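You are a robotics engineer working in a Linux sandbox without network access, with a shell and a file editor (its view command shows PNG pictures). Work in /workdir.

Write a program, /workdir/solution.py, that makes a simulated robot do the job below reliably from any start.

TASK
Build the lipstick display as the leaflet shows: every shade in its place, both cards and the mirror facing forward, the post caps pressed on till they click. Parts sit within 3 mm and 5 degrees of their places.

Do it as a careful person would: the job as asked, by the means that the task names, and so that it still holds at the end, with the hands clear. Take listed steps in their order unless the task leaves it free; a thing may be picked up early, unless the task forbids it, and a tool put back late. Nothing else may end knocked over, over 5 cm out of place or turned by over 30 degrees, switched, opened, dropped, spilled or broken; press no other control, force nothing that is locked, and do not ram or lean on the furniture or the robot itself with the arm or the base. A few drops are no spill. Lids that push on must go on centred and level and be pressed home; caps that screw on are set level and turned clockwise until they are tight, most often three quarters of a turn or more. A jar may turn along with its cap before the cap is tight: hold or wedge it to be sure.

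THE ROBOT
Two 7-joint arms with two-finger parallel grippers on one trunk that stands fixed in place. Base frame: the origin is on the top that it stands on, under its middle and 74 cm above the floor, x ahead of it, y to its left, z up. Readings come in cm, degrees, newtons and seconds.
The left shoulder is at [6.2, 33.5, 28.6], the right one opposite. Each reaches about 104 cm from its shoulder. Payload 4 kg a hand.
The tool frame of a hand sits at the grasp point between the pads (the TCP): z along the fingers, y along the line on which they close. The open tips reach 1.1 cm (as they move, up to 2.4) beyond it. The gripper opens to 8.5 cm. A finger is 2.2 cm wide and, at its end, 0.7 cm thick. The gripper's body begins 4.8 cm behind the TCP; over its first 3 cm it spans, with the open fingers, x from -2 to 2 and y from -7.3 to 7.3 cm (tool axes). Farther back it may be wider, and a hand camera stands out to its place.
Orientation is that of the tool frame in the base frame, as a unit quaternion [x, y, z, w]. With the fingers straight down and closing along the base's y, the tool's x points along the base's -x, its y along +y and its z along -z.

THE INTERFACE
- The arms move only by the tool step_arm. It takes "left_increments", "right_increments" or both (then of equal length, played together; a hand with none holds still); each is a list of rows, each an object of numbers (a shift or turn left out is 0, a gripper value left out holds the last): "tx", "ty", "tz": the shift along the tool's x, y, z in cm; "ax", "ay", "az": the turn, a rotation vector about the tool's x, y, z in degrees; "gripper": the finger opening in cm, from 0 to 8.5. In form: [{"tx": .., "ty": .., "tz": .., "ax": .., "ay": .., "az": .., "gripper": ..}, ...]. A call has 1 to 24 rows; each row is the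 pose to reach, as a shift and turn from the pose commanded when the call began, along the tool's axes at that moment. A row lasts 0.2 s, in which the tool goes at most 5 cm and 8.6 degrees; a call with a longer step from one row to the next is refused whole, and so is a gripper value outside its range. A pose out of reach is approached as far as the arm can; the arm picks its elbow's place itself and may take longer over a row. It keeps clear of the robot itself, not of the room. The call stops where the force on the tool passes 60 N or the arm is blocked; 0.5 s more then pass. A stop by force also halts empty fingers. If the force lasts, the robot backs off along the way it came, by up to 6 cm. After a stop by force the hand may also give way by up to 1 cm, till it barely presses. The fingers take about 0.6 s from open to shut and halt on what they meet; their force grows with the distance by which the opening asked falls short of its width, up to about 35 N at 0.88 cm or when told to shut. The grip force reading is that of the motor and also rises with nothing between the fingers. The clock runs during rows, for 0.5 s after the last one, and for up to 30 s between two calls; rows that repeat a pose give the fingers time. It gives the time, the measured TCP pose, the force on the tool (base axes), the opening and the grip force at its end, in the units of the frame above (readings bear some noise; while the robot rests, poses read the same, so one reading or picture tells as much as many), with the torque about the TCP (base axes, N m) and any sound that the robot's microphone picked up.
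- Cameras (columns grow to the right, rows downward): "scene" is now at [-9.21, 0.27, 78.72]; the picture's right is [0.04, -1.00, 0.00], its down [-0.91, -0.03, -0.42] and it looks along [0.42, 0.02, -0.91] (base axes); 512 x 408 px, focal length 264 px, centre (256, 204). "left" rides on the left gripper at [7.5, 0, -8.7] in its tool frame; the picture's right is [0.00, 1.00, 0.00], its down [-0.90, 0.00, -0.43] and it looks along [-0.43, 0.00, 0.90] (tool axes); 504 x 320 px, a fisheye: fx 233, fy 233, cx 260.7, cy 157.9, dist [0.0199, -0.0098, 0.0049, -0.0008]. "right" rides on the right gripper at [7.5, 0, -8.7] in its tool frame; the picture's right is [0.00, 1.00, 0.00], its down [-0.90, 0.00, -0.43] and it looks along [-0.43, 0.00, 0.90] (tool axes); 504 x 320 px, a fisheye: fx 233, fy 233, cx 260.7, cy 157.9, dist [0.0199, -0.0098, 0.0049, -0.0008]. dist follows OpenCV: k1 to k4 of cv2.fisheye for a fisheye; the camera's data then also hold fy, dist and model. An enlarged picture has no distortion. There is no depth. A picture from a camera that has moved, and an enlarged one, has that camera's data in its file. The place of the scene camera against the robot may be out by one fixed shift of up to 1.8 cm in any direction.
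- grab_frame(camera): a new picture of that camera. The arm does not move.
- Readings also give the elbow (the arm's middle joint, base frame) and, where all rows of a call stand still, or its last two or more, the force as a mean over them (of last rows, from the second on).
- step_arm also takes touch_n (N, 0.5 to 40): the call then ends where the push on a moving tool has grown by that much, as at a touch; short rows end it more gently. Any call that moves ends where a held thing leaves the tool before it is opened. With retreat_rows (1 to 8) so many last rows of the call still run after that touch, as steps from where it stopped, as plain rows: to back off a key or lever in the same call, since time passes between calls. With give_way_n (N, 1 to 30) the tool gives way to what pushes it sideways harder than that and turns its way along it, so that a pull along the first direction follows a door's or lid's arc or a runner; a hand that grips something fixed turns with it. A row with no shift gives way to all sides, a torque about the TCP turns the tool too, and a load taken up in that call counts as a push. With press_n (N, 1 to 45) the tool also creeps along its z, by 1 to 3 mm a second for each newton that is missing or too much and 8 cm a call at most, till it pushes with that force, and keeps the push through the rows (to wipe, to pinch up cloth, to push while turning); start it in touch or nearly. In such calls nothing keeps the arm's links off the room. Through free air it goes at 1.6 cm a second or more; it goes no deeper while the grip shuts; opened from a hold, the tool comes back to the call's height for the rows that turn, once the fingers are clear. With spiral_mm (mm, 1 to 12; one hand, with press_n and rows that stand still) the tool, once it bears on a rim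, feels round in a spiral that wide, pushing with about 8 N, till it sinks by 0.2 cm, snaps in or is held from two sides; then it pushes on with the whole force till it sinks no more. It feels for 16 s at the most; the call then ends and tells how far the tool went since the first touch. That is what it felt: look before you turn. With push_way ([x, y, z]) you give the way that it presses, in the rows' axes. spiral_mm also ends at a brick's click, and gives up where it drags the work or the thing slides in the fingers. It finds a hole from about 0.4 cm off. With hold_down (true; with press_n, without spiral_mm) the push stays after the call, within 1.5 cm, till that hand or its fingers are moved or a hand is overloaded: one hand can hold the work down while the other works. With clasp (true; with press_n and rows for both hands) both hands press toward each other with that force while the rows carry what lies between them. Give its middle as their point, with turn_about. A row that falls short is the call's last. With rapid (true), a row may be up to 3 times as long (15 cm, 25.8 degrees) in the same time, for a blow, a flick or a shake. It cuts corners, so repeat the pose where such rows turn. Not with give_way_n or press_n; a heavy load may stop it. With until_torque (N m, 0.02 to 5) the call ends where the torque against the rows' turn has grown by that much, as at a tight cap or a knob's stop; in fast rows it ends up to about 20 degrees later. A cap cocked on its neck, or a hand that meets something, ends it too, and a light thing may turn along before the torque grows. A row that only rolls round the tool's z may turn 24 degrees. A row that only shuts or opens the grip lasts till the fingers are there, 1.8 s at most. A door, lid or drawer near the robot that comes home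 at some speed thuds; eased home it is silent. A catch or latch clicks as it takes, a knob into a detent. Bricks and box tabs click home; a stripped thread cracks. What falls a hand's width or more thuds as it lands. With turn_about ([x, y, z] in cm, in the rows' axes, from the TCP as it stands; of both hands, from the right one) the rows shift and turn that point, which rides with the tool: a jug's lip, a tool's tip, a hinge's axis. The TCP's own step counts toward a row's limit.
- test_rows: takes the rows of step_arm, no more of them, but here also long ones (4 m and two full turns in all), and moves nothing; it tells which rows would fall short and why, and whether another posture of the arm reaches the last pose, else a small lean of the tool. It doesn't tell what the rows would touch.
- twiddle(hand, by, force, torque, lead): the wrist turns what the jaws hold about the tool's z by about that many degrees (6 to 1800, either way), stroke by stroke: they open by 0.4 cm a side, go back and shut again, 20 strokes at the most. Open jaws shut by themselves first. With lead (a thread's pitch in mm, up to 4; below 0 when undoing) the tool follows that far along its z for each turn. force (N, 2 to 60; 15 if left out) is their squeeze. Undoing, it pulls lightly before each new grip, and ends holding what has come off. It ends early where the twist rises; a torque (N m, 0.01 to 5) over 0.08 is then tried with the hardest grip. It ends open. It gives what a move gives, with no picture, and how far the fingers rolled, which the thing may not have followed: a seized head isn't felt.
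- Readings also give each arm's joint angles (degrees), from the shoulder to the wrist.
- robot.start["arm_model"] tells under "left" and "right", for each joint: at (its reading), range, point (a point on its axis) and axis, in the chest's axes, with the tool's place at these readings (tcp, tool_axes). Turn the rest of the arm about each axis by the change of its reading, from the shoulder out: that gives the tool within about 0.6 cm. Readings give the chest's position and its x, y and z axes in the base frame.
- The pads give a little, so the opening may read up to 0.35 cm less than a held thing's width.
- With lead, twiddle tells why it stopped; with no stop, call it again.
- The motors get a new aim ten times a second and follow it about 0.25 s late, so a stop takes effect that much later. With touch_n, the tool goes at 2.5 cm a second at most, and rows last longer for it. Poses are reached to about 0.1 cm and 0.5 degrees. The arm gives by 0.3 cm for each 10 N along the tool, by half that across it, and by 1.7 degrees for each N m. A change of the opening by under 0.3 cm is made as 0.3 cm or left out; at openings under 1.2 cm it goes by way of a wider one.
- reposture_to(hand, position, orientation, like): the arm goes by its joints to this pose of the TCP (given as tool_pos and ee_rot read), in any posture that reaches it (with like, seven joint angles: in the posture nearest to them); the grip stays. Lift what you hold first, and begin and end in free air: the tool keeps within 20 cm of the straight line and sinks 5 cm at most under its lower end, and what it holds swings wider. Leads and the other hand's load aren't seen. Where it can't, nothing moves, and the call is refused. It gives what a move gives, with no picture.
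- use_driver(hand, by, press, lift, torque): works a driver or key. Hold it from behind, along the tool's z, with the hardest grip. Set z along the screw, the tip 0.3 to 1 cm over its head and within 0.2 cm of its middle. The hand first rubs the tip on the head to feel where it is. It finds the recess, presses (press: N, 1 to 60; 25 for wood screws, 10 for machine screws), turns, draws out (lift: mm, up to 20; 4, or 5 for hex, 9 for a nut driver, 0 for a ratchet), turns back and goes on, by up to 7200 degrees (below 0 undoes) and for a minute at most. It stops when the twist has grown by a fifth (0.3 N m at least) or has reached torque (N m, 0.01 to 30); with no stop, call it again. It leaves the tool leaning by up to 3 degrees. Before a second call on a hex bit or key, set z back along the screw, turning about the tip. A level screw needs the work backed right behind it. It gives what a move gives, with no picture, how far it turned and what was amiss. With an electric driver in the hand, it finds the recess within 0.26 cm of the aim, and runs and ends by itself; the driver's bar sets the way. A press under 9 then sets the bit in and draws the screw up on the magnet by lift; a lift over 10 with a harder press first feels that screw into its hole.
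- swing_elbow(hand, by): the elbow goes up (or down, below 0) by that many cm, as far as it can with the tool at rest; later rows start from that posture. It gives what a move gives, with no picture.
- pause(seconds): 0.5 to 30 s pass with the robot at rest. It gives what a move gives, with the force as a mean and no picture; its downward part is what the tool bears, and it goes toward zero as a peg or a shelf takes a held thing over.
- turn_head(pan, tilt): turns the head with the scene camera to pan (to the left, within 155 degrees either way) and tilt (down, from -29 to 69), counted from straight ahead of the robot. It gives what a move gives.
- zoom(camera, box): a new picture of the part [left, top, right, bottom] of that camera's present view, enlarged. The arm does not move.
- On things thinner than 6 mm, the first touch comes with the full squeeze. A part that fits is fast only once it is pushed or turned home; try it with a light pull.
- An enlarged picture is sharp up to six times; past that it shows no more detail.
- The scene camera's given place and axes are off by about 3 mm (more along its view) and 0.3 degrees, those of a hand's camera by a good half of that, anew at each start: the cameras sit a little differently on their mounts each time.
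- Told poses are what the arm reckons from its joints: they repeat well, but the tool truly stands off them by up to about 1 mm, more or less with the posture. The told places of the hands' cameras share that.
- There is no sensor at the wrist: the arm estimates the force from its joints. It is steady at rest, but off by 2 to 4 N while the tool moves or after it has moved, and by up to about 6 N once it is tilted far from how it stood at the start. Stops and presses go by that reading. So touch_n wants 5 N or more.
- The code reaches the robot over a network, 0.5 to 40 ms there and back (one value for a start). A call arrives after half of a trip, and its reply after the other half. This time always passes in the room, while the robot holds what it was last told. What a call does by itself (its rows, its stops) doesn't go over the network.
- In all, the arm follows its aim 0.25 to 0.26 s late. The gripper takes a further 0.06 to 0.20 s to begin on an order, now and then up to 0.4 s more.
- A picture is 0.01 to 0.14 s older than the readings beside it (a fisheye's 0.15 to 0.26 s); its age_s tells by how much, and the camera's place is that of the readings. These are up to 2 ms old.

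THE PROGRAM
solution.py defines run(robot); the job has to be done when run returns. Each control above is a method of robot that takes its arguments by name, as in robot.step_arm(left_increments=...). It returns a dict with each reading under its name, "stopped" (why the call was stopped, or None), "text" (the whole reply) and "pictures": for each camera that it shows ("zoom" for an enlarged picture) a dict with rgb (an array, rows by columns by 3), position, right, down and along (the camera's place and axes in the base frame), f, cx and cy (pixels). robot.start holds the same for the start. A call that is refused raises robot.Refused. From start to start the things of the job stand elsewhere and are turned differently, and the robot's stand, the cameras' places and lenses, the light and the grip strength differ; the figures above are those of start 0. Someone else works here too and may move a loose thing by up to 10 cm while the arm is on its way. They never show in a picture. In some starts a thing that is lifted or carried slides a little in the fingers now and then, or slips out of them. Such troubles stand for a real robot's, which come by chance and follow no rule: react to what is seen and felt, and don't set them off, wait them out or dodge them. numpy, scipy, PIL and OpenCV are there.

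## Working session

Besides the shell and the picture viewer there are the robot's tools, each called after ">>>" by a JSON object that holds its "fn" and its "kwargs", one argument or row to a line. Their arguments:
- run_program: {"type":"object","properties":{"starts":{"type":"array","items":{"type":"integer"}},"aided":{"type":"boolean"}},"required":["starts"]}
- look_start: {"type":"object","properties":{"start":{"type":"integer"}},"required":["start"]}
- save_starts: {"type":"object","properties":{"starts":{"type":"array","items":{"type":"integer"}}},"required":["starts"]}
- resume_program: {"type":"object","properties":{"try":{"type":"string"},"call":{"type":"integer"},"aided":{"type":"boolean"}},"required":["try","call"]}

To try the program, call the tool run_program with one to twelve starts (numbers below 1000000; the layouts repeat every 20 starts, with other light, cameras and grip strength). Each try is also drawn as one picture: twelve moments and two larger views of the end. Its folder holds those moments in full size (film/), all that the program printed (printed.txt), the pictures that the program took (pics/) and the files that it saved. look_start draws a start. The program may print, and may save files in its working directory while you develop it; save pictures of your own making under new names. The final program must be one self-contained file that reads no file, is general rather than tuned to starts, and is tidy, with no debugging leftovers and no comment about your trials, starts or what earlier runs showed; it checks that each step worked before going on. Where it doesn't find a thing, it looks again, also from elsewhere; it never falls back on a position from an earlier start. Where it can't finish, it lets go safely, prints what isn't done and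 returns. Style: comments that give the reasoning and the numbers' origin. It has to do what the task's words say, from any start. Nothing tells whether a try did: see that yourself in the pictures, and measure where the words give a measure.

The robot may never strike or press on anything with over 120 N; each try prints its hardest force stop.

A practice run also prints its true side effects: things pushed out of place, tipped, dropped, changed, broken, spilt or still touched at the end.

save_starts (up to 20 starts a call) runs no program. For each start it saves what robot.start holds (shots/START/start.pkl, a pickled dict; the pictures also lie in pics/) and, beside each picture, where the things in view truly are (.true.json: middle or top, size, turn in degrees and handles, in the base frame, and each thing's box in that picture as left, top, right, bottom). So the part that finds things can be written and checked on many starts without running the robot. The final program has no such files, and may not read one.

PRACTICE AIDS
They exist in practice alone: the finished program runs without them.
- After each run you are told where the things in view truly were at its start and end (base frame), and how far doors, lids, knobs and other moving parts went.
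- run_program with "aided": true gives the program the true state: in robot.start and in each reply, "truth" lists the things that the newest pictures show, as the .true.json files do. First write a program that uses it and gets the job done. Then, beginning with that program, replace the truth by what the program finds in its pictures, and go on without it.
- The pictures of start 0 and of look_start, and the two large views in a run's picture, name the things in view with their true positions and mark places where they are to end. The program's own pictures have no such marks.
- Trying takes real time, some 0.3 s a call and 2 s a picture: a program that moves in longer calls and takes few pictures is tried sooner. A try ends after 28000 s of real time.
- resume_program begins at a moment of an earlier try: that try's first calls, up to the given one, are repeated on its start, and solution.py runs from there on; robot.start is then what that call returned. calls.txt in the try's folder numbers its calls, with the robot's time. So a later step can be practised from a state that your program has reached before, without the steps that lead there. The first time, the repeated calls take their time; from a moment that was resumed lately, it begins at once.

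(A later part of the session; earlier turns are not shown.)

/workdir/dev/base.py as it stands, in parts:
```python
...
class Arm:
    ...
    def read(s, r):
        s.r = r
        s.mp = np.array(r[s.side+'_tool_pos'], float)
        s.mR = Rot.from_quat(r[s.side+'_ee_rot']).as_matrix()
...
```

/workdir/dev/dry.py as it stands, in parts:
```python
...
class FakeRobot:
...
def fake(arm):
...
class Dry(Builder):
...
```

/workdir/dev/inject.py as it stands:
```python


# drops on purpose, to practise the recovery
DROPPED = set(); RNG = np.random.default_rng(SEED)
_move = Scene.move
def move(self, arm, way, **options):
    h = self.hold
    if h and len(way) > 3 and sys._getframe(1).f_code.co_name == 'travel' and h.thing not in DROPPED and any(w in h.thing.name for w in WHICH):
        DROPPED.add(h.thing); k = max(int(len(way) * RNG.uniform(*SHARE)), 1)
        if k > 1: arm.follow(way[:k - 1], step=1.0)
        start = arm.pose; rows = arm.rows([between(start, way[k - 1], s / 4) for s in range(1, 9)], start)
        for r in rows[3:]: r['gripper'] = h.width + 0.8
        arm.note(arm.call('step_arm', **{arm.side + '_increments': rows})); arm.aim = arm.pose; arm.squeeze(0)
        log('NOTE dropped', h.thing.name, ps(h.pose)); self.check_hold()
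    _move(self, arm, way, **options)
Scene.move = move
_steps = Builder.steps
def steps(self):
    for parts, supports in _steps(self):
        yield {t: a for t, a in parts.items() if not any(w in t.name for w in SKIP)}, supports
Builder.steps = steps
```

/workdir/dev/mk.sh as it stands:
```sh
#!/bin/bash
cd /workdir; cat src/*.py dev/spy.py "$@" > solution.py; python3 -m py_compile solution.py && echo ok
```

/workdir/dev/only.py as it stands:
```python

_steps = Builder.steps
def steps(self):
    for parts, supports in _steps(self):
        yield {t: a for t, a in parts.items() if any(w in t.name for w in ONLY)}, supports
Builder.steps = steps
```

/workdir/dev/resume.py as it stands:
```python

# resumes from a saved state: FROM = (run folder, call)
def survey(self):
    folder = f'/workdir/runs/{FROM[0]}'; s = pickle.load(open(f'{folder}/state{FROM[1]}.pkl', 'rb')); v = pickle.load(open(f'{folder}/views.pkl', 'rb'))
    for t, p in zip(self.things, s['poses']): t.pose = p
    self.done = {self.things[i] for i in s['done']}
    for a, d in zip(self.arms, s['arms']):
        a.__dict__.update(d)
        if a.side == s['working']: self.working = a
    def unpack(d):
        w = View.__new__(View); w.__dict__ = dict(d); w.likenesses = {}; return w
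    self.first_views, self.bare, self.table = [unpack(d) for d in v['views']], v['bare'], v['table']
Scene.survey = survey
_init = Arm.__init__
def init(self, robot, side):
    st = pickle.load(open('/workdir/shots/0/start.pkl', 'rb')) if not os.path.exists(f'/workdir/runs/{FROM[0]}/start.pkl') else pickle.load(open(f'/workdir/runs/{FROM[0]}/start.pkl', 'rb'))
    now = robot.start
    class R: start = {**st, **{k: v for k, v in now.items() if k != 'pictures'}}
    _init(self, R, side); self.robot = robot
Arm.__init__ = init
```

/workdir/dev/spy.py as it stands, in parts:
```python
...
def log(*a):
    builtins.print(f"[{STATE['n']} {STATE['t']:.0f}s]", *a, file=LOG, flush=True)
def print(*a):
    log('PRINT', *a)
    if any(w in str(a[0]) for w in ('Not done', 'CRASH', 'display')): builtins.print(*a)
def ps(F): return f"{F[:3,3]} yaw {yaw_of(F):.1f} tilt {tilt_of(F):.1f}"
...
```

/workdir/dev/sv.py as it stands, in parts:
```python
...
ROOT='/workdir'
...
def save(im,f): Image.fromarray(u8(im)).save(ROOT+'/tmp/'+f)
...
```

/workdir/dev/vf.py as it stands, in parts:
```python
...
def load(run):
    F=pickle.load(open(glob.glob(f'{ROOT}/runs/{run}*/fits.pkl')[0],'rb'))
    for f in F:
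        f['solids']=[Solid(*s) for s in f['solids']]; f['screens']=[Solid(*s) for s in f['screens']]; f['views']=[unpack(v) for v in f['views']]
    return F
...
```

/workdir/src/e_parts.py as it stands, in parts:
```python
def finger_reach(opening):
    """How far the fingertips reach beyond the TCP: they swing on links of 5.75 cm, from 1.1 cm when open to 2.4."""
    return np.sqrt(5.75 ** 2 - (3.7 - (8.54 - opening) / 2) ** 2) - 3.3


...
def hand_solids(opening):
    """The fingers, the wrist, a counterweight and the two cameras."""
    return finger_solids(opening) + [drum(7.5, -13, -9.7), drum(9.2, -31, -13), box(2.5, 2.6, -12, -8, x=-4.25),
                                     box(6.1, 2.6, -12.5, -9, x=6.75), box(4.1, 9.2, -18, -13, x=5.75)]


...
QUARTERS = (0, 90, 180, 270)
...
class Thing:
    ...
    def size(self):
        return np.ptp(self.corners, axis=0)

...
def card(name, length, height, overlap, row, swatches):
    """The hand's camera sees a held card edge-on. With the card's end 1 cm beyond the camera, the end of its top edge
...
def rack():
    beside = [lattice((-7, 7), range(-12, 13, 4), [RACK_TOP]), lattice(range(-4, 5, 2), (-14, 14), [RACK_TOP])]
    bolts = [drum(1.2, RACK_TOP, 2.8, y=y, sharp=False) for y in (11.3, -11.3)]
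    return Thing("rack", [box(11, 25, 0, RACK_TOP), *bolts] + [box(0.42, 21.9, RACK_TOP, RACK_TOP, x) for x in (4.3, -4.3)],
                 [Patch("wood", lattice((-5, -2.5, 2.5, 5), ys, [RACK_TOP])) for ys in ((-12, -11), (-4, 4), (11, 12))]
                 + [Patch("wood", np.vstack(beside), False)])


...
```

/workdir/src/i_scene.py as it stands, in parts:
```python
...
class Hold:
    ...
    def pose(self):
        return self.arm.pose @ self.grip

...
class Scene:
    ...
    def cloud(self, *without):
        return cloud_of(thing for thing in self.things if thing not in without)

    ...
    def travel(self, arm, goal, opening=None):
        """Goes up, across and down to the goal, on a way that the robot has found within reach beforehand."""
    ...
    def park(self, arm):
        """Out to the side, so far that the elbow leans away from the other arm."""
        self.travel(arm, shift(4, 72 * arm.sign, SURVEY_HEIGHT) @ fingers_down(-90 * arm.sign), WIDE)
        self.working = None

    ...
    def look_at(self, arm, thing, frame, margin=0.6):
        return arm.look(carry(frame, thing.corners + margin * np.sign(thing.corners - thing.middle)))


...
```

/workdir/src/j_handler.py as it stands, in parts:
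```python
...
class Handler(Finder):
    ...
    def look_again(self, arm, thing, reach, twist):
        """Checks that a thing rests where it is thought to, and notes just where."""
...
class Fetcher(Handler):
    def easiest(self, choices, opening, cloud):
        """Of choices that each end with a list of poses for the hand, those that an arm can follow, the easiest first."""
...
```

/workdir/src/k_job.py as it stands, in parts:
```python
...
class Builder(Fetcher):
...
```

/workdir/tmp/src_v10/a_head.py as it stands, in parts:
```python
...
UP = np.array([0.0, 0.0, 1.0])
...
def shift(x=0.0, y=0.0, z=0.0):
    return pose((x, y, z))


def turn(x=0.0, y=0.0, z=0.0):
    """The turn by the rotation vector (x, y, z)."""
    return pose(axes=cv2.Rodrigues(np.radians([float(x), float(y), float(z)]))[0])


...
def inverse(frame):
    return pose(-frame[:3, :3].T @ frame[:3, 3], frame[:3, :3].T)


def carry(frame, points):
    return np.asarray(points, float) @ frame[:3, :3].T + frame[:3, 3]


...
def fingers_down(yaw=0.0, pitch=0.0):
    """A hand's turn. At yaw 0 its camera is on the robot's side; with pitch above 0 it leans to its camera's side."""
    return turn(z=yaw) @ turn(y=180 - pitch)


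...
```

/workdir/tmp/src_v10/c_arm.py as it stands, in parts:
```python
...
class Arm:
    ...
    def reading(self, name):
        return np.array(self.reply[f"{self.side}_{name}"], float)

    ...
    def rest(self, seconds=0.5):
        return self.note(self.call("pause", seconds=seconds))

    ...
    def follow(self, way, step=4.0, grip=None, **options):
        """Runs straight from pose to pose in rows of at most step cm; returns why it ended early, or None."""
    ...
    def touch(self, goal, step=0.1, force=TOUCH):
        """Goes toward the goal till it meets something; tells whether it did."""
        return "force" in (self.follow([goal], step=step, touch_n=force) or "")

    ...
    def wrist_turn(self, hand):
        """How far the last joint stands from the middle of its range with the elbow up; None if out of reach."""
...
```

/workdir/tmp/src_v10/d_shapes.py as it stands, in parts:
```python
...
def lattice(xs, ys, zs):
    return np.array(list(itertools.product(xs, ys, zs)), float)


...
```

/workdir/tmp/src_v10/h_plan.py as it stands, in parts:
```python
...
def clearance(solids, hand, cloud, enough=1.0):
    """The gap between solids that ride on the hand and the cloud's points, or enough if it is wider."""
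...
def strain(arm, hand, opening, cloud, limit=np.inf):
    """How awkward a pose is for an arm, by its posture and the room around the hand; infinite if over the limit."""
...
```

>>> {"fn": "resume_program", "kwargs": {
  "try": "035_start46",
  "call": 355,
  "aided": true
}}

```text
start 46: the program ran to its end; ended at 382 s after 0 calls; force stops 0; side effects: none; picture: runs/045_start46/film.png
truly, at the start (base frame, cm): grooved post middle [37.0, 40.0, 8.9], turned -90.0 degrees; grooved post middle [37.0, 34.0, 8.9], turned -90.0 degrees; header card middle [41.3, 31.5, 4.0], turned -90.0 degrees; shade strip middle [32.7, 31.5, 2.4], turned -90.0 degrees; round mirror middle [37.0, 24.5, 6.6], turned -90.0 degrees; gloss riser middle [16.9, 49.0, 2.2], turned -5.0 degrees; wand pot middle [10.1, 6.7, 3.4], turned 119.0 degrees; red tester lipstick middle [40.4, -7.8, 3.6], turned 140.0 degrees; orange tester lipstick middle [14.8, -4.2, 3.6], turned 10.0 degrees; pink tester lipstick middle [16.5, -32.5, 3.6], turned 102.0 degrees; purple tester lipstick middle [30.2, -44.8, 3.6], turned -60.0 degrees; beige tester lipstick middle [22.5, -44.8, 3.6], turned -169.0 degrees; brown tester lipstick middle [14.8, -15.1, 3.6], turned 57.0 degrees; pink tester gloss middle [27.3, -32.3, 3.9], turned -75.0 degrees; orange tester gloss middle [39.6, -36.8, 3.9], turned -104.0 degrees; red tester gloss middle [32.8, -26.1, 3.9], turned -122.0 degrees
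truly, at the end (base frame, cm): grooved post middle [34.2, 10.5, 9.2], turned -90.0 degrees; grooved post middle [34.2, -12.5, 9.2], turned 90.0 degrees; header card middle [41.3, 31.5, 4.0], turned -90.0 degrees; shade strip middle [32.7, 31.5, 2.4], turned -90.0 degrees; gloss riser middle [16.9, 49.0, 2.2], turned -5.0 degrees; red tester lipstick middle [40.4, -7.8, 3.6], turned 140.0 degrees; orange tester lipstick middle [14.8, -4.2, 3.6], turned 10.0 degrees; pink tester lipstick middle [16.5, -32.5, 3.6], turned 102.0 degrees; purple tester lipstick middle [30.2, -44.8, 3.6], turned -60.0 degrees; beige tester lipstick middle [22.5, -44.8, 3.6], turned -169.0 degrees; brown tester lipstick middle [14.8, -15.1, 3.6], turned 57.0 degrees; pink tester gloss middle [27.3, -32.3, 3.9], turned -75.0 degrees; orange tester gloss middle [39.6, -36.8, 3.9], turned -104.0 degrees; red tester gloss middle [32.8, -26.1, 3.9], turned -122.0 degrees; purple tester gloss middle [39.8, -23.3, 3.9], turned -119.0 degrees; post cap middle [14.5, 14.8, 1.1], turned -32.0 degrees
CRASH Traceback (most recent call last):
  File "solution.py", line 2195, in run
    try: _run(Spy(robot))
         ~~~~^^^^^^^^^^^^
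  File "solution.py", line 2109, in run
    builder.build()
    ~~~~~~~~~~~~~^^
  File "solution.py", line 2097, in build
    for parts, supports in itertools.chain(self.steps(), self.steps()):
                           ~~~~~~~~~~~~~~~^^^^^^^^^^^^^^^^^^^^^^^^^^^^
  File "solution.py", line 2281, in steps
    for parts, supports in _steps(self):
                           ~~~~~~^^^^^^
  File "solution.py", line 2260, in steps
    for parts, supports in _steps(self):
                           ~~~~~~^^^^^^
  File "solution.py", line 2260, in steps
    for parts, supports in _steps(self):
                           ~~~~~~^^^^^^
  File "solution.py", line 2260, in steps
    for parts, supports in _steps(self):
                           ~~~~~~^^^^^^
  [Previous line repeated 990 more times]
RecursionError: maximum recursion depth exceeded
```

```bash
cd /workdir; python3 - <<'E'
s=open('dev/inject.py').read()
s=s[:s.index('_steps = Builder.steps')]
open('dev/inject.py','w').write(s)
E
cat > dev/from.py <<'E'
FROM=('035_start46',355)
ONLY=('header',)
SEED=3; WHICH=('header',); SHARE=(0.1,0.25)
E
dev/mk.sh dev/from.py dev/resume.py dev/only.py dev/inject.py
```

```text
ok
```

>>> {"fn": "resume_program", "kwargs": {
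  "try": "035_start46",
  "call": 355,
  "aided": true
}}

```text
start 46: the program ran to its end; ended at 616 s after 214 calls; force stops 0; side effects: none; picture: runs/046_start46/film.png
truly, at the start (base frame, cm): grooved post middle [37.0, 40.0, 8.9], turned -90.0 degrees; grooved post middle [37.0, 34.0, 8.9], turned -90.0 degrees; header card middle [41.3, 31.5, 4.0], turned -90.0 degrees; shade strip middle [32.7, 31.5, 2.4], turned -90.0 degrees; round mirror middle [37.0, 24.5, 6.6], turned -90.0 degrees; gloss riser middle [16.9, 49.0, 2.2], turned -5.0 degrees; wand pot middle [10.1, 6.7, 3.4], turned 119.0 degrees; red tester lipstick middle [40.4, -7.8, 3.6], turned 140.0 degrees; orange tester lipstick middle [14.8, -4.2, 3.6], turned 10.0 degrees; pink tester lipstick middle [16.5, -32.5, 3.6], turned 102.0 degrees; purple tester lipstick middle [30.2, -44.8, 3.6], turned -60.0 degrees; beige tester lipstick middle [22.5, -44.8, 3.6], turned -169.0 degrees; brown tester lipstick middle [14.8, -15.1, 3.6], turned 57.0 degrees; pink tester gloss middle [27.3, -32.3, 3.9], turned -75.0 degrees; orange tester gloss middle [39.6, -36.8, 3.9], turned -104.0 degrees; red tester gloss middle [32.8, -26.1, 3.9], turned -122.0 degrees
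truly, at the end (base frame, cm): grooved post middle [34.2, 10.5, 9.2], turned -90.0 degrees; grooved post middle [34.2, -12.5, 9.2], turned 90.0 degrees; header card middle [46.9, 29.0, 0.2], turned -91.0 degrees; shade strip middle [32.7, 31.5, 2.4], turned -90.0 degrees; round mirror middle [37.0, 24.5, 6.6], turned -90.0 degrees; gloss riser middle [16.9, 49.0, 2.2], turned -5.0 degrees; red tester lipstick middle [40.4, -7.8, 3.6], turned 140.0 degrees; orange tester lipstick middle [14.8, -4.2, 3.6], turned 10.0 degrees; pink tester lipstick middle [16.5, -32.5, 3.6], turned 102.0 degrees; purple tester lipstick middle [30.2, -44.8, 3.6], turned -60.0 degrees; beige tester lipstick middle [22.5, -44.8, 3.6], turned -169.0 degrees; brown tester lipstick middle [14.8, -15.1, 3.6], turned 57.0 degrees; pink tester gloss middle [27.3, -32.3, 3.9], turned -75.0 degrees; orange tester gloss middle [39.6, -36.8, 3.9], turned -104.0 degrees; red tester gloss middle [32.8, -26.1, 3.9], turned -122.0 degrees; purple tester gloss middle [39.8, -23.3, 3.9], turned -119.0 degrees
Not done: mirror, header card, shade strip, gloss riser, pink gloss, orange gloss, red gloss, purple gloss, red lipstick, orange lipstick, pink lipstick, purple lipstick, beige lipstick, brown lipstick, wand pot, post cap, post cap.
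```

```bash
cd /workdir; cut -c1-230 runs/046_start46/log.txt | head -50
```

```text
[0 0s] ATTEMPT header card
[0 0s] PLAN header card [41.18 31.56  0.5 ] yaw -0.1 tilt 0.0 -> left pick yaw -90 to [34. -1. 10.] 0 put yaw -90 lean 0 cost 2.2
[7 392s]   reposture_to  [ 22.  23.  31. 120. -18.  41. -69.] -> [  9.  22.  14. 120.  -8.  40. -79.] moved [0.04 0.   0.  ]
[11 394s]  fit#0 look_again header card d [ 0.01 -0.14  0.  ] [0.   0.   0.22] q 0.84 TRUE gap [-0.02 -0.07  0.  ] tilt 0 yaw -90.0
[13 398s]  step l 14 {'touch_n': 8} pos [41.33 33.73  5.78] F [1.5 0.8 1. ] [-0.04  0.33 -0.01] w 2.32 0.0 |  
[15 400s]  fit#1 look_again header card d [ 0.01 -0.01  0.  ] [ 0.    0.   -0.23] q 0.87 TRUE gap [-0.03 -0.07  0.  ] tilt 0 yaw -90.0
[17 401s]  step l 1 {} pos [41.35 33.8   5.78] F [-0.3  0.9  1.3] [ 0.14  0.31 -0.16] w 0.28 36.2 |  
[19 402s]  fit#2 take header card d [-0.   -0.03  0.  ] [0. 0. 0.] q 0.9 TRUE gap [-0.05 -0.07  0.  ] tilt 0 yaw -90.0
[24 408s]  step l 1 {} pos [42.56 28.21 15.92] F [1.6 1.7 1. ] [-0.21  0.39  0.04] w 0.0 33.2 |  
[24 408s] NOTE dropped header card [42.61 25.99 10.64] yaw 0.1 tilt 0.6
[25 409s] PRINT Trouble: the header card has slipped out of the fingers.
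[26 411s] CIRCLE header card [42.62 25.99]
[50 427s] IDENT#0 header card 3 1 [42.62 25.99  0.  ] yaw 0.1 tilt 0.6 -> False
[87 460s]   reposture_to  [  1.   0. -42.  97.   0.  83.  47.] -> [  1.   0. -42.  97.   0.  83.  47.] moved [0.   0.01 0.  ]
[96 468s]   reposture_to  [ 35.  20. -36.  77.  12.  87.  20.] -> [57. 16. -4. 78.  1. 86. 30.] moved [ 0.04 -0.03  0.01]
[114 489s]   reposture_to  [-69.  11.  30.  86.  -6.  85.   9.] -> [-89.  11.   5.  85.  -1.  84.   4.] moved [ 0.01  0.01 -0.02]
[145 516s]   reposture_to  [-38. -15. -35. 106.  -9.  86.  94.] -> [  3. -12.  -7. 107.  -2.  85.  80.] moved [-0.05  0.03 -0.05]
[173 537s] CIRCLE header card [46.87 28.17]
[179 555s]   reposture_to  [-50.  14.  57.  86. -12.  86.  16.] -> [-85.  11.   9.  85.  -2.  85.   4.] moved [-0.01 -0.03 -0.06]
[187 566s]   reposture_to  [-22.   1. -34. 114.   1.  66. -82.] -> [-22.   1. -34. 114.   1.  66. -82.] moved [0.01 0.01 0.01]
[196 574s]   reposture_to  [ -4.  14. -35. 101.   9.  68. -24.] -> [ 21.  11.  -5. 102.   1.  67. -16.] moved [-0.03  0.   -0.02]
[207 581s] IDENT#1 header card 3 10 [43.37 28.22  0.15] yaw -0.8 tilt 90.0 -> [43.32 29.33  0.18] yaw -0.8 tilt 90.5 TRUE gap [ 0.08 -0.28  0.05] tilt 90 yaw -91.0
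[207 581s] FIND header card [43.32 29.33  0.18] yaw -0.8 tilt 90.5 TRUE gap [ 0.08 -0.28  0.05] tilt 90 yaw -91.0 [([46.9, 29.0, 0.2], 90)]
[207 581s] ATTEMPT header card
[207 581s] PRINT Trouble: the header card lies where no finger gets under it.
[207 581s] ATTEMPT header card
[207 581s] PRINT Trouble: the header card lies where no finger gets under it.
[207 581s] ATTEMPT header card
[207 581s] PRINT Trouble: the header card lies where no finger gets under it.
[207 581s] ATTEMPT header card
[207 581s] PRINT Trouble: the header card lies where no finger gets under it.
[207 581s] ATTEMPT header card
[207 581s] PRINT Trouble: the header card lies where no finger gets under it.
[207 581s] ATTEMPT header card
[207 581s] PRINT Trouble: the header card lies where no finger gets under it.
[207 581s] ATTEMPT header card
[207 581s] PRINT Trouble: the header card lies where no finger gets under it.
[207 581s] ATTEMPT header card
[207 581s] PRINT Trouble: the header card lies where no finger gets under it.
[207 581s] ATTEMPT header card
[207 581s] PRINT Trouble: the header card lies where no finger gets under it.
[207 581s] ATTEMPT header card
[207 581s] PRINT Trouble: the header card lies where no finger gets under it.
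[207 581s] ATTEMPT header card
[207 581s] PRINT Trouble: the header card lies where no finger gets under it.
[207 581s] ATTEMPT header card
[207 581s] PRINT Trouble: the header card lies where no finger gets under it.
[207 581s] ATTEMPT header card
[207 581s] PRINT Trouble: the header card lies where no finger gets under it.
[207 581s] ATTEMPT header card
```

```bash
cd /workdir; head -3 runs/046_start46/calls.txt | cut -c1-200; tail -9 runs/046_start46/calls.txt | cut -c1-160; ls runs/046_start46/*.pkl; cat dev/exp_card2.py | head -40
```

```text
1 1.2 s step_arm
2 2.0 s step_arm
3 2.1 s test_rows
561 581.3 s pause
562 581.3 s zoom
563 606.2 s test_rows
564 607.0 s step_arm
565 610.7 s step_arm
566 611.5 s swing_elbow
567 614.0 s reposture_to
568 614.9 s step_arm
569 615.9 s pause
runs/046_start46/fits.pkl
runs/046_start46/id0.pkl
runs/046_start46/id1.pkl
runs/046_start46/start.pkl
runs/046_start46/state0.pkl
runs/046_start46/state207.pkl
runs/046_start46/views.pkl


def scene_view(self, points, name):
    lens = pickle.load(open(f'/workdir/runs/{FROM[0]}/start.pkl', 'rb'))['pictures']['scene']
    local = carry(inverse(camera_pose(lens)), points); px = local[:, :2] / local[:, 2:] * lens['f'] + (lens['cx'], lens['cy'])
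    p = self.arms[0].call('zoom', camera='scene', box=[int(v) for v in (*px.min(0), *px.max(0))])['pictures']['zoom']
    v = View(p, camera_pose(p), self.working.pose, self.working.width)
    pickle.dump(dict(view=pack(v), things=[t.pose for t in self.things], held=self.hold and self.hold.pose, truth=STATE.get('truth')), open(name + '.pkl', 'wb'))
    Image.fromarray(v.rgb).save(name + '.png'); return v
from PIL import Image
def build(self):
    self.survey(); thing = self.header
    scene_view(self, carry(self.base.pose, lattice((-11, 11), (-19, 19), (0, 10))), 'sc0')
    _regard = Handler.regard; n = [0]
    def regard(s):
        n[0] += 1; scene_view(s, carry(s.hold.pose, lattice((-1, 1), (-14, 14), (-5, 10))), f'sc{n[0]}'); return _regard(s)
    Handler.regard = regard
    self.slide_header(thing)
    scene_view(self, carry(thing.pose, lattice((-1, 1), (-14, 14), (-5, 10))), 'sc9')
Builder.build = build
```

View /workdir/runs/046_start46/film.png

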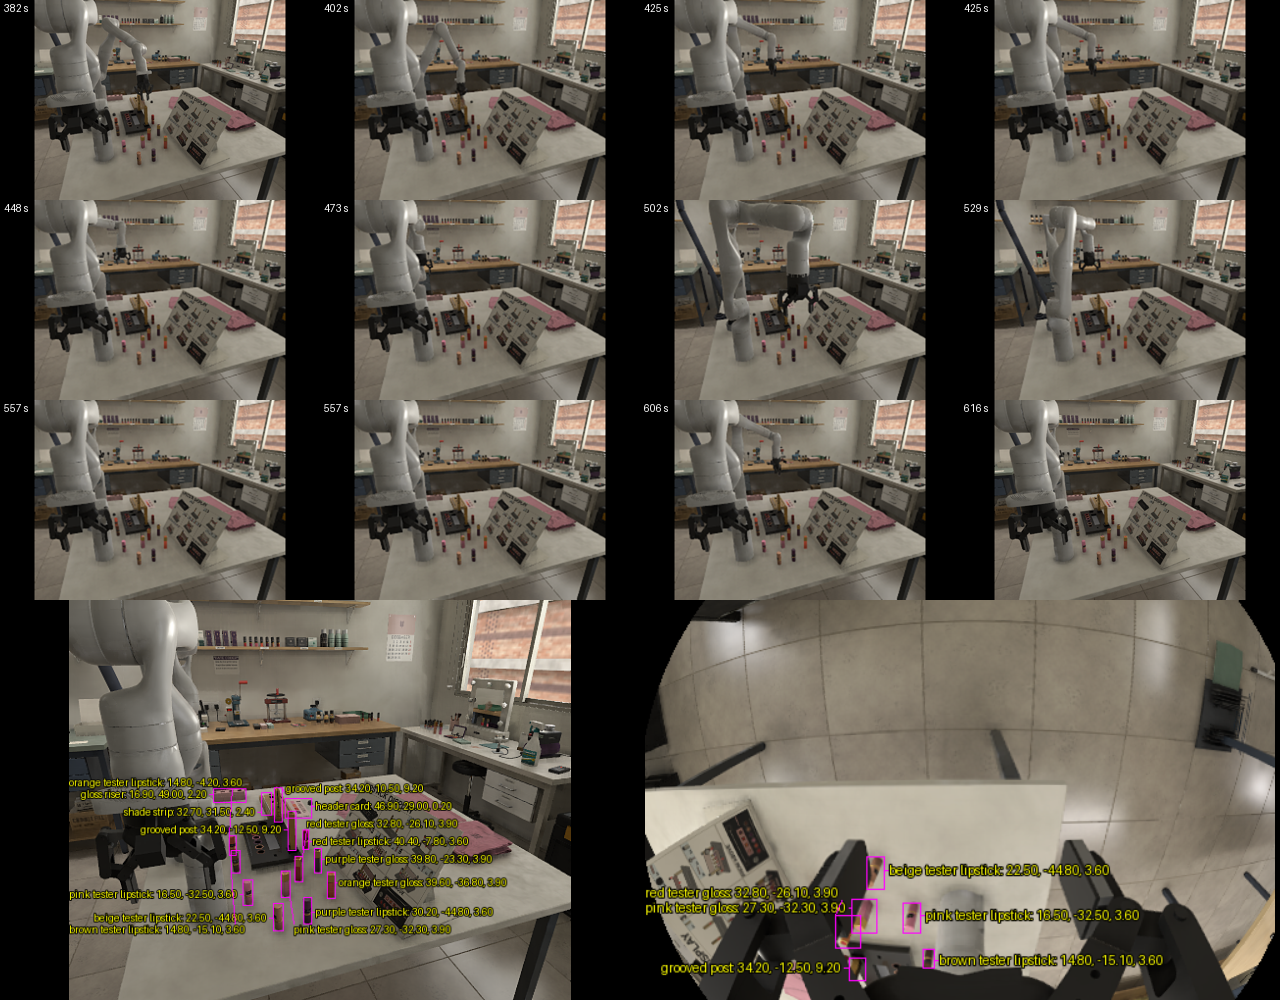

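```bash
cd /workdir; python3 - <<'E'
s=open('dev/resume.py').read()
a=s.index("    st = pickle.load"); b=s.index("    now = robot.start")
s=s[:a]+"""    import glob
    st = next(st for f in sorted(glob.glob('/workdir/runs/*_' + FROM[0].split('_')[1] + '/start.pkl')) for st in [pickle.load(open(f, 'rb'))] if 'arm_model' in st and 'scene' in st['pictures'])
"""+s[b:]
open('dev/resume.py','w').write(s)
E
cat > dev/exp_tip.py <<'E'

from PIL import Image
def tell(self, card, tag):
    arm = self.working; v = self.look_at(arm, card, card.pose, 4); Image.fromarray(v.rgb).save(f'tip_{tag}.png')
    log('NOTE', tag, ps(arm.pose), [(o['centre'], o['tilt'], o['yaw']) for o in STATE['truth'] if all(w in o['name'] for w in card.name.split())])
def build(self):
    self.survey(); card = self.header; H = card.size[2]
    mid = carry(inverse(self.rack.pose), carry(card.pose, card.middle)); side = np.sign(mid[0])
    wall = self.rack.pose @ shift(side * 5.5, mid[1]) @ turn(z=90 - 90 * side)
    def stick(yaw):
        hand = turn(y=6) @ fingers_down(yaw)
        tips = carry(hand, lattice((-1.1, 1.1), (-0.7, 0.7), [finger_reach(0)]))
        return shift(-tips[:, 0].min(), 0, -tips[:, 2].min()) @ hand
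    start = abs(mid[0]) - 5.5 + H / 2 + 1
    choices = [[[wall @ shift(x, 0, z) @ stick(yaw) for x, z in ((start, 0.2), (H, 0.2), (0, H))]] for yaw in (90, 270)]
    arm, hands = self.easiest(choices, 0.0, self.cloud(card))[0]
    self.travel(arm, shift(z=3) @ hands[0], 0.0); self.look_again(arm, card, 0.3, 2); tell(self, card, 'a')
    self.move(arm, [shift(z=0.6) @ hands[0]]); arm.touch(shift(z=-0.8) @ hands[0]); arm.rest(); tell(self, card, 'b')
    self.move(arm, [shift(z=0.04) @ arm.pose])
    out = wall[:3, 0]
    arm.touch(shift(*-out * (start - H + 0.5)) @ arm.pose, 0.2); arm.rest(); tell(self, card, 'c')
    def at(a): return out * np.cos(np.radians(a)) + UP * np.sin(np.radians(a))
    A = [0, 12, 26, 40, 54, 68, 80, 90, 95]
    for a, b in zip(A, A[1:]):
        arm.follow([shift(*H * (at(b) - at(a))) @ arm.pose], step=0.3, press_n=FORCE, push_way=(-at((a + b) / 2) @ arm.aim[:3, :3]).tolist())
        tell(self, card, f'd{b}')
    arm.follow([shift(z=3) @ arm.pose], step=0.3); arm.rest(1); tell(self, card, 'e')
Builder.build = build
E
cat > dev/from.py <<'E'
FROM=('046_start46',207); FORCE=6
E
dev/mk.sh dev/from.py dev/resume.py dev/exp_tip.py
```

```text
ok
```

>>> {"fn": "resume_program", "kwargs": {
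  "try": "046_start46",
  "call": 562,
  "aided": true
}}

```text
start 46: the program ran to its end; ended at 581 s after 0 calls; force stops 0; side effects: none; picture: runs/047_start46/film.png
truly, at the start (base frame, cm): grooved post middle [37.0, 40.0, 8.9], turned -90.0 degrees; grooved post middle [37.0, 34.0, 8.9], turned -90.0 degrees; header card middle [41.3, 31.5, 4.0], turned -90.0 degrees; shade strip middle [32.7, 31.5, 2.4], turned -90.0 degrees; round mirror middle [37.0, 24.5, 6.6], turned -90.0 degrees; gloss riser middle [16.9, 49.0, 2.2], turned -5.0 degrees; wand pot middle [10.1, 6.7, 3.4], turned 119.0 degrees; red tester lipstick middle [40.4, -7.8, 3.6], turned 140.0 degrees; orange tester lipstick middle [14.8, -4.2, 3.6], turned 10.0 degrees; pink tester lipstick middle [16.5, -32.5, 3.6], turned 102.0 degrees; purple tester lipstick middle [30.2, -44.8, 3.6], turned -60.0 degrees; beige tester lipstick middle [22.5, -44.8, 3.6], turned -169.0 degrees; brown tester lipstick middle [14.8, -15.1, 3.6], turned 57.0 degrees; pink tester gloss middle [27.3, -32.3, 3.9], turned -75.0 degrees; orange tester gloss middle [39.6, -36.8, 3.9], turned -104.0 degrees; red tester gloss middle [32.8, -26.1, 3.9], turned -122.0 degrees
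truly, at the end (base frame, cm): grooved post middle [34.2, 10.5, 9.2], turned -90.0 degrees; grooved post middle [34.2, -12.5, 9.2], turned 90.0 degrees; header card middle [46.9, 29.0, 0.2], turned -91.0 degrees; shade strip middle [32.7, 31.5, 2.4], turned -90.0 degrees; round mirror middle [37.0, 24.5, 6.6], turned -90.0 degrees; gloss riser middle [16.9, 49.0, 2.2], turned -5.0 degrees; red tester lipstick middle [40.4, -7.8, 3.6], turned 140.0 degrees; orange tester lipstick middle [14.8, -4.2, 3.6], turned 10.0 degrees; pink tester lipstick middle [16.5, -32.5, 3.6], turned 102.0 degrees; purple tester lipstick middle [30.2, -44.8, 3.6], turned -60.0 degrees; beige tester lipstick middle [22.5, -44.8, 3.6], turned -169.0 degrees; brown tester lipstick middle [14.8, -15.1, 3.6], turned 57.0 degrees; pink tester gloss middle [27.3, -32.3, 3.9], turned -75.0 degrees; orange tester gloss middle [39.6, -36.8, 3.9], turned -104.0 degrees; red tester gloss middle [32.8, -26.1, 3.9], turned -122.0 degrees; purple tester gloss middle [39.8, -23.3, 3.9], turned -119.0 degrees
CRASH Traceback (most recent call last):
  File "solution.py", line 2195, in run
    try: _run(Spy(robot))
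         ~~~~^^^^^^^^^^^^
  File "solution.py", line 2109, in run
    builder.build()
    ~~~~~~~~~~~~~^^
  File "solution.py", line 2271, in build
    arm, hands = self.easiest(choices, 0.0, self.cloud(card))[0]
                 ~~~~~~~~~~~~~~~~~~~~~~~~~~~~~~~~~~~~~~~~~~~~^^^
IndexError: list index out of range
```

```bash
cd /workdir/dev; cat sv.py | head -20; cat > st.py <<'E'
# a dry builder in a saved state
from dry import *
def state(run, call):
    b = Dry(FakeRobot(0)); [fake(a) for a in b.arms]; b.line = ''; b.takes = 0
    s = pickle.load(open(f'{ROOT}/runs/{run}/state{call}.pkl', 'rb')); v = pickle.load(open(f'{ROOT}/runs/{run}/views.pkl', 'rb'))
    for t, p in zip(b.things, s['poses']): t.pose = p
    b.done = {b.things[i] for i in s['done']}; b.bare, b.table = v['bare'], v['table']
    for a in b.arms: a.follow([shift(z=36 - a.pose[2, 3]) @ a.pose]); b.working = None; b.park(a)
    return b
E
cat > t8.py <<'E'
from st import *
b=state('046_start46',207); card=b.header; H=7
mid = carry(inverse(b.rack.pose), carry(card.pose, card.middle)); side = np.sign(mid[0]); print(mid)
for dy in (0,2.3,-2.3,5):
  wall = b.rack.pose @ shift(side * 5.5, mid[1]+dy) @ turn(z=90 - 90 * side)
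  for yaw in QUARTERS:
    hand = turn(y=6) @ fingers_down(yaw)
    tips = carry(hand, lattice((-1.1, 1.1), (-0.7, 0.7), [finger_reach(0)]))
    st=shift(-tips[:, 0].min(), 0, -tips[:, 2].min()) @ hand
    print(dy,yaw,[(round(strain(b.arms[0],wall@shift(x,0,z)@st,0.0,b.cloud(card)),1), round(clearance(hand_solids(0.0),wall@shift(x,0,z)@st,b.cloud(card)),2), b.arms[0].wrist_turn(wall@shift(x,0,z)@st) is not None) for x,z in ((9,.2),(7,.2),(0,7))])
E
python3 t8.py
```

```text
import pickle,glob,sys,os,json
import numpy as np, cv2
from PIL import Image
ROOT='/workdir'
def lib():
    g={}
    for f in sorted(glob.glob(ROOT+'/src/*.py')):
        exec(compile(open(f).read(),f,'exec'),g)
    return g
G=lib(); globals().update({k:v for k,v in G.items() if not k.startswith('__')})
def unpack(d):
    v=View.__new__(View); v.__dict__=dict(d); v.likenesses={}; return v
def survey(n):
    f=glob.glob(f'{ROOT}/runs/0{"09" if n<10 else "10"}_start{n}/survey.pkl')[0]
    d=pickle.load(open(f,'rb')); T=[]
    for s,v,t in d:
        for o in t or []:
            if not any(o['name']==p['name'] and np.hypot(*np.subtract(o['centre'],p['centre'])[:2])<.5 for p in T): T.append(o)
    return [(s,unpack(v)) for s,v,t in d],T
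def u8(im): return np.clip(im,0,255).astype('uint8')
[ 9.943 -2.266  0.152]
0 0 [(inf, np.float64(0.15), True), (inf, np.float64(-0.23), True), (inf, 1.0, True)]
0 90 [(inf, np.float64(-0.31), True), (inf, np.float64(-0.28), True), (np.float64(0.9), 1.0, True)]
0 180 [(np.float64(5.2), np.float64(0.15), True), (inf, np.float64(-0.03), True), (np.float64(0.8), 1.0, True)]
0 270 [(inf, np.float64(-0.31), True), (inf, np.float64(-0.2), True), (np.float64(1.0), 1.0, True)]
2.3 0 [(inf, np.float64(0.15), True), (inf, np.float64(-0.07), True), (inf, 1.0, True)]
2.3 90 [(inf, np.float64(-0.35), True), (inf, np.float64(-0.28), True), (np.float64(0.9), 1.0, True)]
2.3 180 [(np.float64(5.2), np.float64(0.15), True), (inf, np.float64(-0.23), True), (np.float64(0.8), 1.0, True)]
2.3 270 [(inf, np.float64(-0.35), True), (inf, np.float64(-0.2), True), (np.float64(1.0), 1.0, True)]
-2.3 0 [(inf, 1.0, True), (inf, np.float64(0.92), True), (inf, 1.0, True)]
-2.3 90 [(np.float64(1.1), 1.0, True), (np.float64(1.1), 1.0, True), (np.float64(0.9), 1.0, True)]
-2.3 180 [(np.float64(0.9), 1.0, True), (np.float64(0.9), np.float64(0.92), True), (np.float64(0.8), 1.0, True)]
-2.3 270 [(np.float64(1.2), 1.0, True), (np.float64(1.1), 1.0, True), (np.float64(1.0), 1.0, True)]
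5 0 [(inf, 1.0, True), (inf, 1.0, True), (inf, 1.0, True)]
5 90 [(np.float64(1.1), 1.0, True), (np.float64(1.1), 1.0, True), (np.float64(1.0), 1.0, True)]
5 180 [(np.float64(0.9), 1.0, True), (np.float64(0.9), 1.0, True), (np.float64(0.8), 1.0, True)]
5 270 [(np.float64(1.1), 1.0, True), (np.float64(1.1), 1.0, True), (np.float64(0.9), 1.0, True)]
```

```bash
cd /workdir; sed -i 's/choices = \[\[\[wall @ shift(x, 0, z) @ stick(yaw) for x, z in ((start, 0.2), (H, 0.2), (0, H))\]\] for yaw in (90, 270)\]/choices = [[[wall @ shift(x, y, z) @ stick(yaw) for x, z in ((start, 0.2), (H, 0.2), (0, H))]] for yaw in (90, 270) for y in (0, 2.5, -2.5)]/' dev/exp_tip.py; dev/mk.sh dev/from.py dev/resume.py dev/exp_tip.py
```

```text
ok
```

>>> {"fn": "resume_program", "kwargs": {
  "try": "046_start46",
  "call": 562,
  "aided": true
}}

```text
start 46: the program ran to its end; ended at 618 s after 36 calls; force stops 0; side effects: lb mirror is still touched; picture: runs/048_start46/film.png
truly, at the start (base frame, cm): grooved post middle [37.0, 40.0, 8.9], turned -90.0 degrees; grooved post middle [37.0, 34.0, 8.9], turned -90.0 degrees; header card middle [41.3, 31.5, 4.0], turned -90.0 degrees; shade strip middle [32.7, 31.5, 2.4], turned -90.0 degrees; round mirror middle [37.0, 24.5, 6.6], turned -90.0 degrees; gloss riser middle [16.9, 49.0, 2.2], turned -5.0 degrees; wand pot middle [10.1, 6.7, 3.4], turned 119.0 degrees; red tester lipstick middle [40.4, -7.8, 3.6], turned 140.0 degrees; orange tester lipstick middle [14.8, -4.2, 3.6], turned 10.0 degrees; pink tester lipstick middle [16.5, -32.5, 3.6], turned 102.0 degrees; purple tester lipstick middle [30.2, -44.8, 3.6], turned -60.0 degrees; beige tester lipstick middle [22.5, -44.8, 3.6], turned -169.0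 degrees; brown tester lipstick middle [14.8, -15.1, 3.6], turned 57.0 degrees; pink tester gloss middle [27.3, -32.3, 3.9], turned -75.0 degrees; orange tester gloss middle [39.6, -36.8, 3.9], turned -104.0 degrees; red tester gloss middle [32.8, -26.1, 3.9], turned -122.0 degrees
truly, at the end (base frame, cm): grooved post middle [34.2, 10.5, 9.2], turned -90.0 degrees; grooved post middle [34.2, -12.5, 9.2], turned 90.0 degrees; header card middle [46.0, 28.9, 0.2], turned -90.0 degrees; shade strip middle [32.7, 31.5, 2.4], turned -90.0 degrees; round mirror middle [36.9, 24.3, 6.6], turned -90.0 degrees; gloss riser middle [16.9, 49.0, 2.2], turned -5.0 degrees; red tester lipstick middle [40.4, -7.8, 3.6], turned 140.0 degrees; orange tester lipstick middle [14.8, -4.2, 3.6], turned 10.0 degrees; pink tester lipstick middle [16.5, -32.5, 3.6], turned 102.0 degrees; purple tester lipstick middle [30.2, -44.8, 3.6], turned -60.0 degrees; beige tester lipstick middle [22.5, -44.8, 3.6], turned -169.0 degrees; brown tester lipstick middle [14.8, -15.1, 3.6], turned 57.0 degrees; pink tester gloss middle [27.3, -32.3, 3.9], turned -75.0 degrees; orange tester gloss middle [39.6, -36.8, 3.9], turned -104.0 degrees; red tester gloss middle [32.8, -26.1, 3.9], turned -122.0 degrees; purple tester gloss middle [39.8, -23.3, 3.9], turned -119.0 degrees
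Not done: mirror, header card, shade strip, gloss riser, pink gloss, orange gloss, red gloss, purple gloss, red lipstick, orange lipstick, pink lipstick, purple lipstick, beige lipstick, brown lipstick, wand pot, post cap, post cap.
```

```bash
cd /workdir; cut -c1-200 $(ls -d runs/* | tail -1)/log.txt | sed 's/  */ /g'
```

```text
[8 590s] fit#0 look_again header card d [-0.23 0. 0. ] [0. 0. 0.43] q 0.75 TRUE gap [ 0.08 -0.06 0.05] tilt 90 yaw -91.0
[9 590s] NOTE a [52.29 26.72 5.67] yaw 90.1 tilt 173.8 [([46.9, 29.0, 0.2], 90, -91.0)]
[11 593s] step l 14 {'touch_n': 6} pos [52.32 26.68 2.44] F [ 1.6 -0.5 2. ] [ 0.09 0.3 -0.09] w 0.0 30.3 | stopped in row 10 (left hand): TOUCH 
[13 594s] NOTE b [52.34 26.78 2.62] yaw 89.7 tilt 174.0 [([46.9, 29.0, 0.2], 90, -91.0)]
[15 598s] step l 13 {'touch_n': 6} pos [50.29 26.71 2.52] F [3.4 0.3 0.7] [-0.13 0.3 0.03] w 0.0 30.4 | stopped in row 13 (left hand): TOUCH 
[17 600s] NOTE c [50.27 26.8 2.7 ] yaw 89.7 tilt 174.4 [([46.0, 29.0, 0.2], 90, -90.0)]
[18 601s] step l 5 {'press_n': 6} pos [50.07 26.7 3.97] F [4.8 0.5 0.6] [-0.18 0.05 -0.13] w 0.0 31.1 | 
[19 601s] NOTE d12 [50.07 26.79 4.14] yaw 89.7 tilt 174.6 [([45.9, 28.9, 0.9], 78, -90.0)]
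[20 603s] step l 6 {'press_n': 6} pos [48.54 26.7 5.31] F [3.2 0.9 0.3] [-0.3 0.49 -0.03] w 0.0 30.7 | 
[21 603s] NOTE d26 [48.54 26.8 5.48] yaw 89.7 tilt 174.1 [([46.0, 28.9, 0.2], 90, -90.0)]
[22 605s] step l 6 {'press_n': 6} pos [47.15 26.76 6.42] F [ 1.9 1. -0.5] [-0.11 0.37 -0.04] w 0.0 30.7 | 
[23 605s] NOTE d40 [47.14 26.87 6.57] yaw 89.7 tilt 174.1 [([46.0, 28.9, 0.2], 90, -90.0)]
[24 607s] step l 6 {'press_n': 6} pos [45.34 26.68 6.93] F [2.3 0.9 0.5] [-0.08 0.37 0. ] w 0.0 30.0 | 
[25 607s] NOTE d54 [45.33 26.78 7.09] yaw 89.7 tilt 174.1 [([46.0, 28.9, 0.2], 90, -90.0)]
[26 609s] step l 6 {'press_n': 6} pos [43.56 26.7 7.16] F [1.9 0. 0.7] [ 0.05 0.38 -0.03] w 0.0 30.5 | 
[27 609s] NOTE d68 [43.53 26.8 7.34] yaw 89.7 tilt 174.1 [([46.0, 28.9, 0.2], 90, -90.0)]
[28 611s] step l 5 {'press_n': 6} pos [41.93 26.7 7.05] F [1.8 0.3 1.5] [ 0.01 0.27 -0.1 ] w 0.0 30.6 | 
[29 611s] NOTE d80 [41.91 26.78 7.22] yaw 89.7 tilt 174.1 [([46.0, 28.9, 0.2], 90, -90.0)]
[30 612s] step l 5 {'press_n': 6} pos [41.66 26.67 7.01] F [18.3 1.7 1.7] [-0.31 1.18 0.14] w 0.0 30.7 | 
[31 612s] NOTE d90 [41.66 26.8 7.17] yaw 90.1 tilt 173.6 [([46.0, 28.9, 0.2], 90, -90.0)]
[32 614s] step l 3 {'press_n': 6} pos [41.58 26.64 6.97] F [26. 2. 4.5] [-0.34 1.72 0.2 ] w 0.0 30.0 | 
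[33 614s] NOTE d95 [41.57 26.74 7.15] yaw 90.3 tilt 173.0 [([46.0, 28.9, 0.2], 90, -90.0)]
[36 618s] NOTE e [40.03 26.75 9.66] yaw 89.7 tilt 174.1 [([46.0, 28.9, 0.2], 90, -90.0)]
[36 618s] PRINT Not done: mirror, header card, shade strip, gloss riser, pink gloss, orange gloss, red gloss, purple gloss, red lipstick, orange lipstick, pink lipstick, purple lipstick, beige lipstic
[36 618s] cpu 3 MB 144
```

```bash
cd /workdir; python3 - <<'E'
s=open('dev/exp_tip.py').read()
a=s.index("    def at(a)"); b=s.index("    arm.follow([shift(z=3) @ arm.pose], step=0.3)")
s=s[:a]+"""    def toe(a):
        c, s_ = np.cos(np.radians(a)), np.sin(np.radians(a)); r = H - PRE * (1 + s_ ** 2)
        return out * (0.15 * s_ + r * c) + UP * (0.15 * c + r * s_)
    zero = out * H + 0.15 * UP; here = arm.pose
    way = [toe(a) for a in np.linspace(0, 90, 20)]
    way += [way[-1] - out * 0.3 * i for i in (1, 2)]
    arm.follow([shift(*p - zero) @ here for p in way], step=1, touch_n=20); tell(self, card, 'd'); arm.rest(); log('F', arm.reading('ft_force'))
"""+s[b:]
open('dev/exp_tip.py','w').write(s)
E
echo "FROM=('046_start46',207); PRE=0.1" > dev/from.py; dev/mk.sh dev/from.py dev/resume.py dev/exp_tip.py
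```

```text
ok
```

>>> {"fn": "resume_program", "kwargs": {
  "try": "046_start46",
  "call": 562,
  "aided": true
}}

```text
start 46: the program ran to its end; ended at 610 s after 23 calls; force stops 0; side effects: none; picture: runs/049_start46/film.png
truly, at the start (base frame, cm): grooved post middle [37.0, 40.0, 8.9], turned -90.0 degrees; grooved post middle [37.0, 34.0, 8.9], turned -90.0 degrees; header card middle [41.3, 31.5, 4.0], turned -90.0 degrees; shade strip middle [32.7, 31.5, 2.4], turned -90.0 degrees; round mirror middle [37.0, 24.5, 6.6], turned -90.0 degrees; gloss riser middle [16.9, 49.0, 2.2], turned -5.0 degrees; wand pot middle [10.1, 6.7, 3.4], turned 119.0 degrees; red tester lipstick middle [40.4, -7.8, 3.6], turned 140.0 degrees; orange tester lipstick middle [14.8, -4.2, 3.6], turned 10.0 degrees; pink tester lipstick middle [16.5, -32.5, 3.6], turned 102.0 degrees; purple tester lipstick middle [30.2, -44.8, 3.6], turned -60.0 degrees; beige tester lipstick middle [22.5, -44.8, 3.6], turned -169.0 degrees; brown tester lipstick middle [14.8, -15.1, 3.6], turned 57.0 degrees; pink tester gloss middle [27.3, -32.3, 3.9], turned -75.0 degrees; orange tester gloss middle [39.6, -36.8, 3.9], turned -104.0 degrees; red tester gloss middle [32.8, -26.1, 3.9], turned -122.0 degrees
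truly, at the end (base frame, cm): grooved post middle [34.2, 10.5, 9.2], turned -90.0 degrees; grooved post middle [34.2, -12.5, 9.2], turned 90.0 degrees; header card middle [46.1, 28.9, 0.2], turned -90.0 degrees; shade strip middle [32.7, 31.5, 2.4], turned -90.0 degrees; round mirror middle [37.0, 24.5, 6.6], turned -90.0 degrees; gloss riser middle [16.9, 49.0, 2.2], turned -5.0 degrees; red tester lipstick middle [40.4, -7.8, 3.6], turned 140.0 degrees; orange tester lipstick middle [14.8, -4.2, 3.6], turned 10.0 degrees; pink tester lipstick middle [16.5, -32.5, 3.6], turned 102.0 degrees; purple tester lipstick middle [30.2, -44.8, 3.6], turned -60.0 degrees; beige tester lipstick middle [22.5, -44.8, 3.6], turned -169.0 degrees; brown tester lipstick middle [14.8, -15.1, 3.6], turned 57.0 degrees; pink tester gloss middle [27.3, -32.3, 3.9], turned -75.0 degrees; orange tester gloss middle [39.6, -36.8, 3.9], turned -104.0 degrees; red tester gloss middle [32.8, -26.1, 3.9], turned -122.0 degrees; purple tester gloss middle [39.8, -23.3, 3.9], turned -119.0 degrees
Not done: mirror, header card, shade strip, gloss riser, pink gloss, orange gloss, red gloss, purple gloss, red lipstick, orange lipstick, pink lipstick, purple lipstick, beige lipstick, brown lipstick, wand pot, post cap, post cap.
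```

```bash
cd /workdir; cut -c1-200 $(ls -d runs/* | tail -1)/log.txt | sed 's/  */ /g'
```

```text
[8 590s] fit#0 look_again header card d [-0.21 -0.02 0. ] [0. 0. 0.28] q 0.74 TRUE gap [ 0.06 -0.07 0.05] tilt 90 yaw -91.0
[9 590s] NOTE a [52.24 26.81 5.67] yaw 90.0 tilt 173.9 [([46.9, 29.0, 0.2], 90, -91.0)]
[11 593s] step l 14 {'touch_n': 6} pos [52.35 26.64 2.47] F [ 1.6 -0.8 2. ] [ 0.11 0.29 -0.08] w 0.0 30.3 | stopped in row 10 (left hand): TOUCH 
[13 594s] NOTE b [52.32 26.75 2.62] yaw 89.9 tilt 173.8 [([46.9, 29.0, 0.2], 90, -91.0)]
[15 598s] step l 13 {'touch_n': 6} pos [50.3 26.61 2.55] F [ 4.2 0.7 -0.1] [-0.14 0.42 0.01] w 0.0 30.8 | stopped in row 13 (left hand): TOUCH 
[17 599s] NOTE c [50.27 26.73 2.7 ] yaw 89.9 tilt 174.1 [([46.0, 29.0, 0.2], 90, -90.0)]
[18 605s] step l 22 {'touch_n': 20} pos [42.84 26.55 9.11] F [2.8 1.1 0.5] [-0.05 0.45 0.02] w 0.0 30.4 | 
[19 605s] NOTE d [42.82 26.65 9.27] yaw 89.9 tilt 174.2 [([46.1, 28.9, 0.2], 90, -90.0)]
[20 606s] F [2.7 1.1 0.5]
[23 610s] NOTE e [42.81 26.68 12.32] yaw 90.0 tilt 174.1 [([46.1, 28.9, 0.2], 90, -90.0)]
[23 610s] PRINT Not done: mirror, header card, shade strip, gloss riser, pink gloss, orange gloss, red gloss, purple gloss, red lipstick, orange lipstick, pink lipstick, purple lipstick, beige lipstic
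[23 610s] cpu 1 MB 144
```

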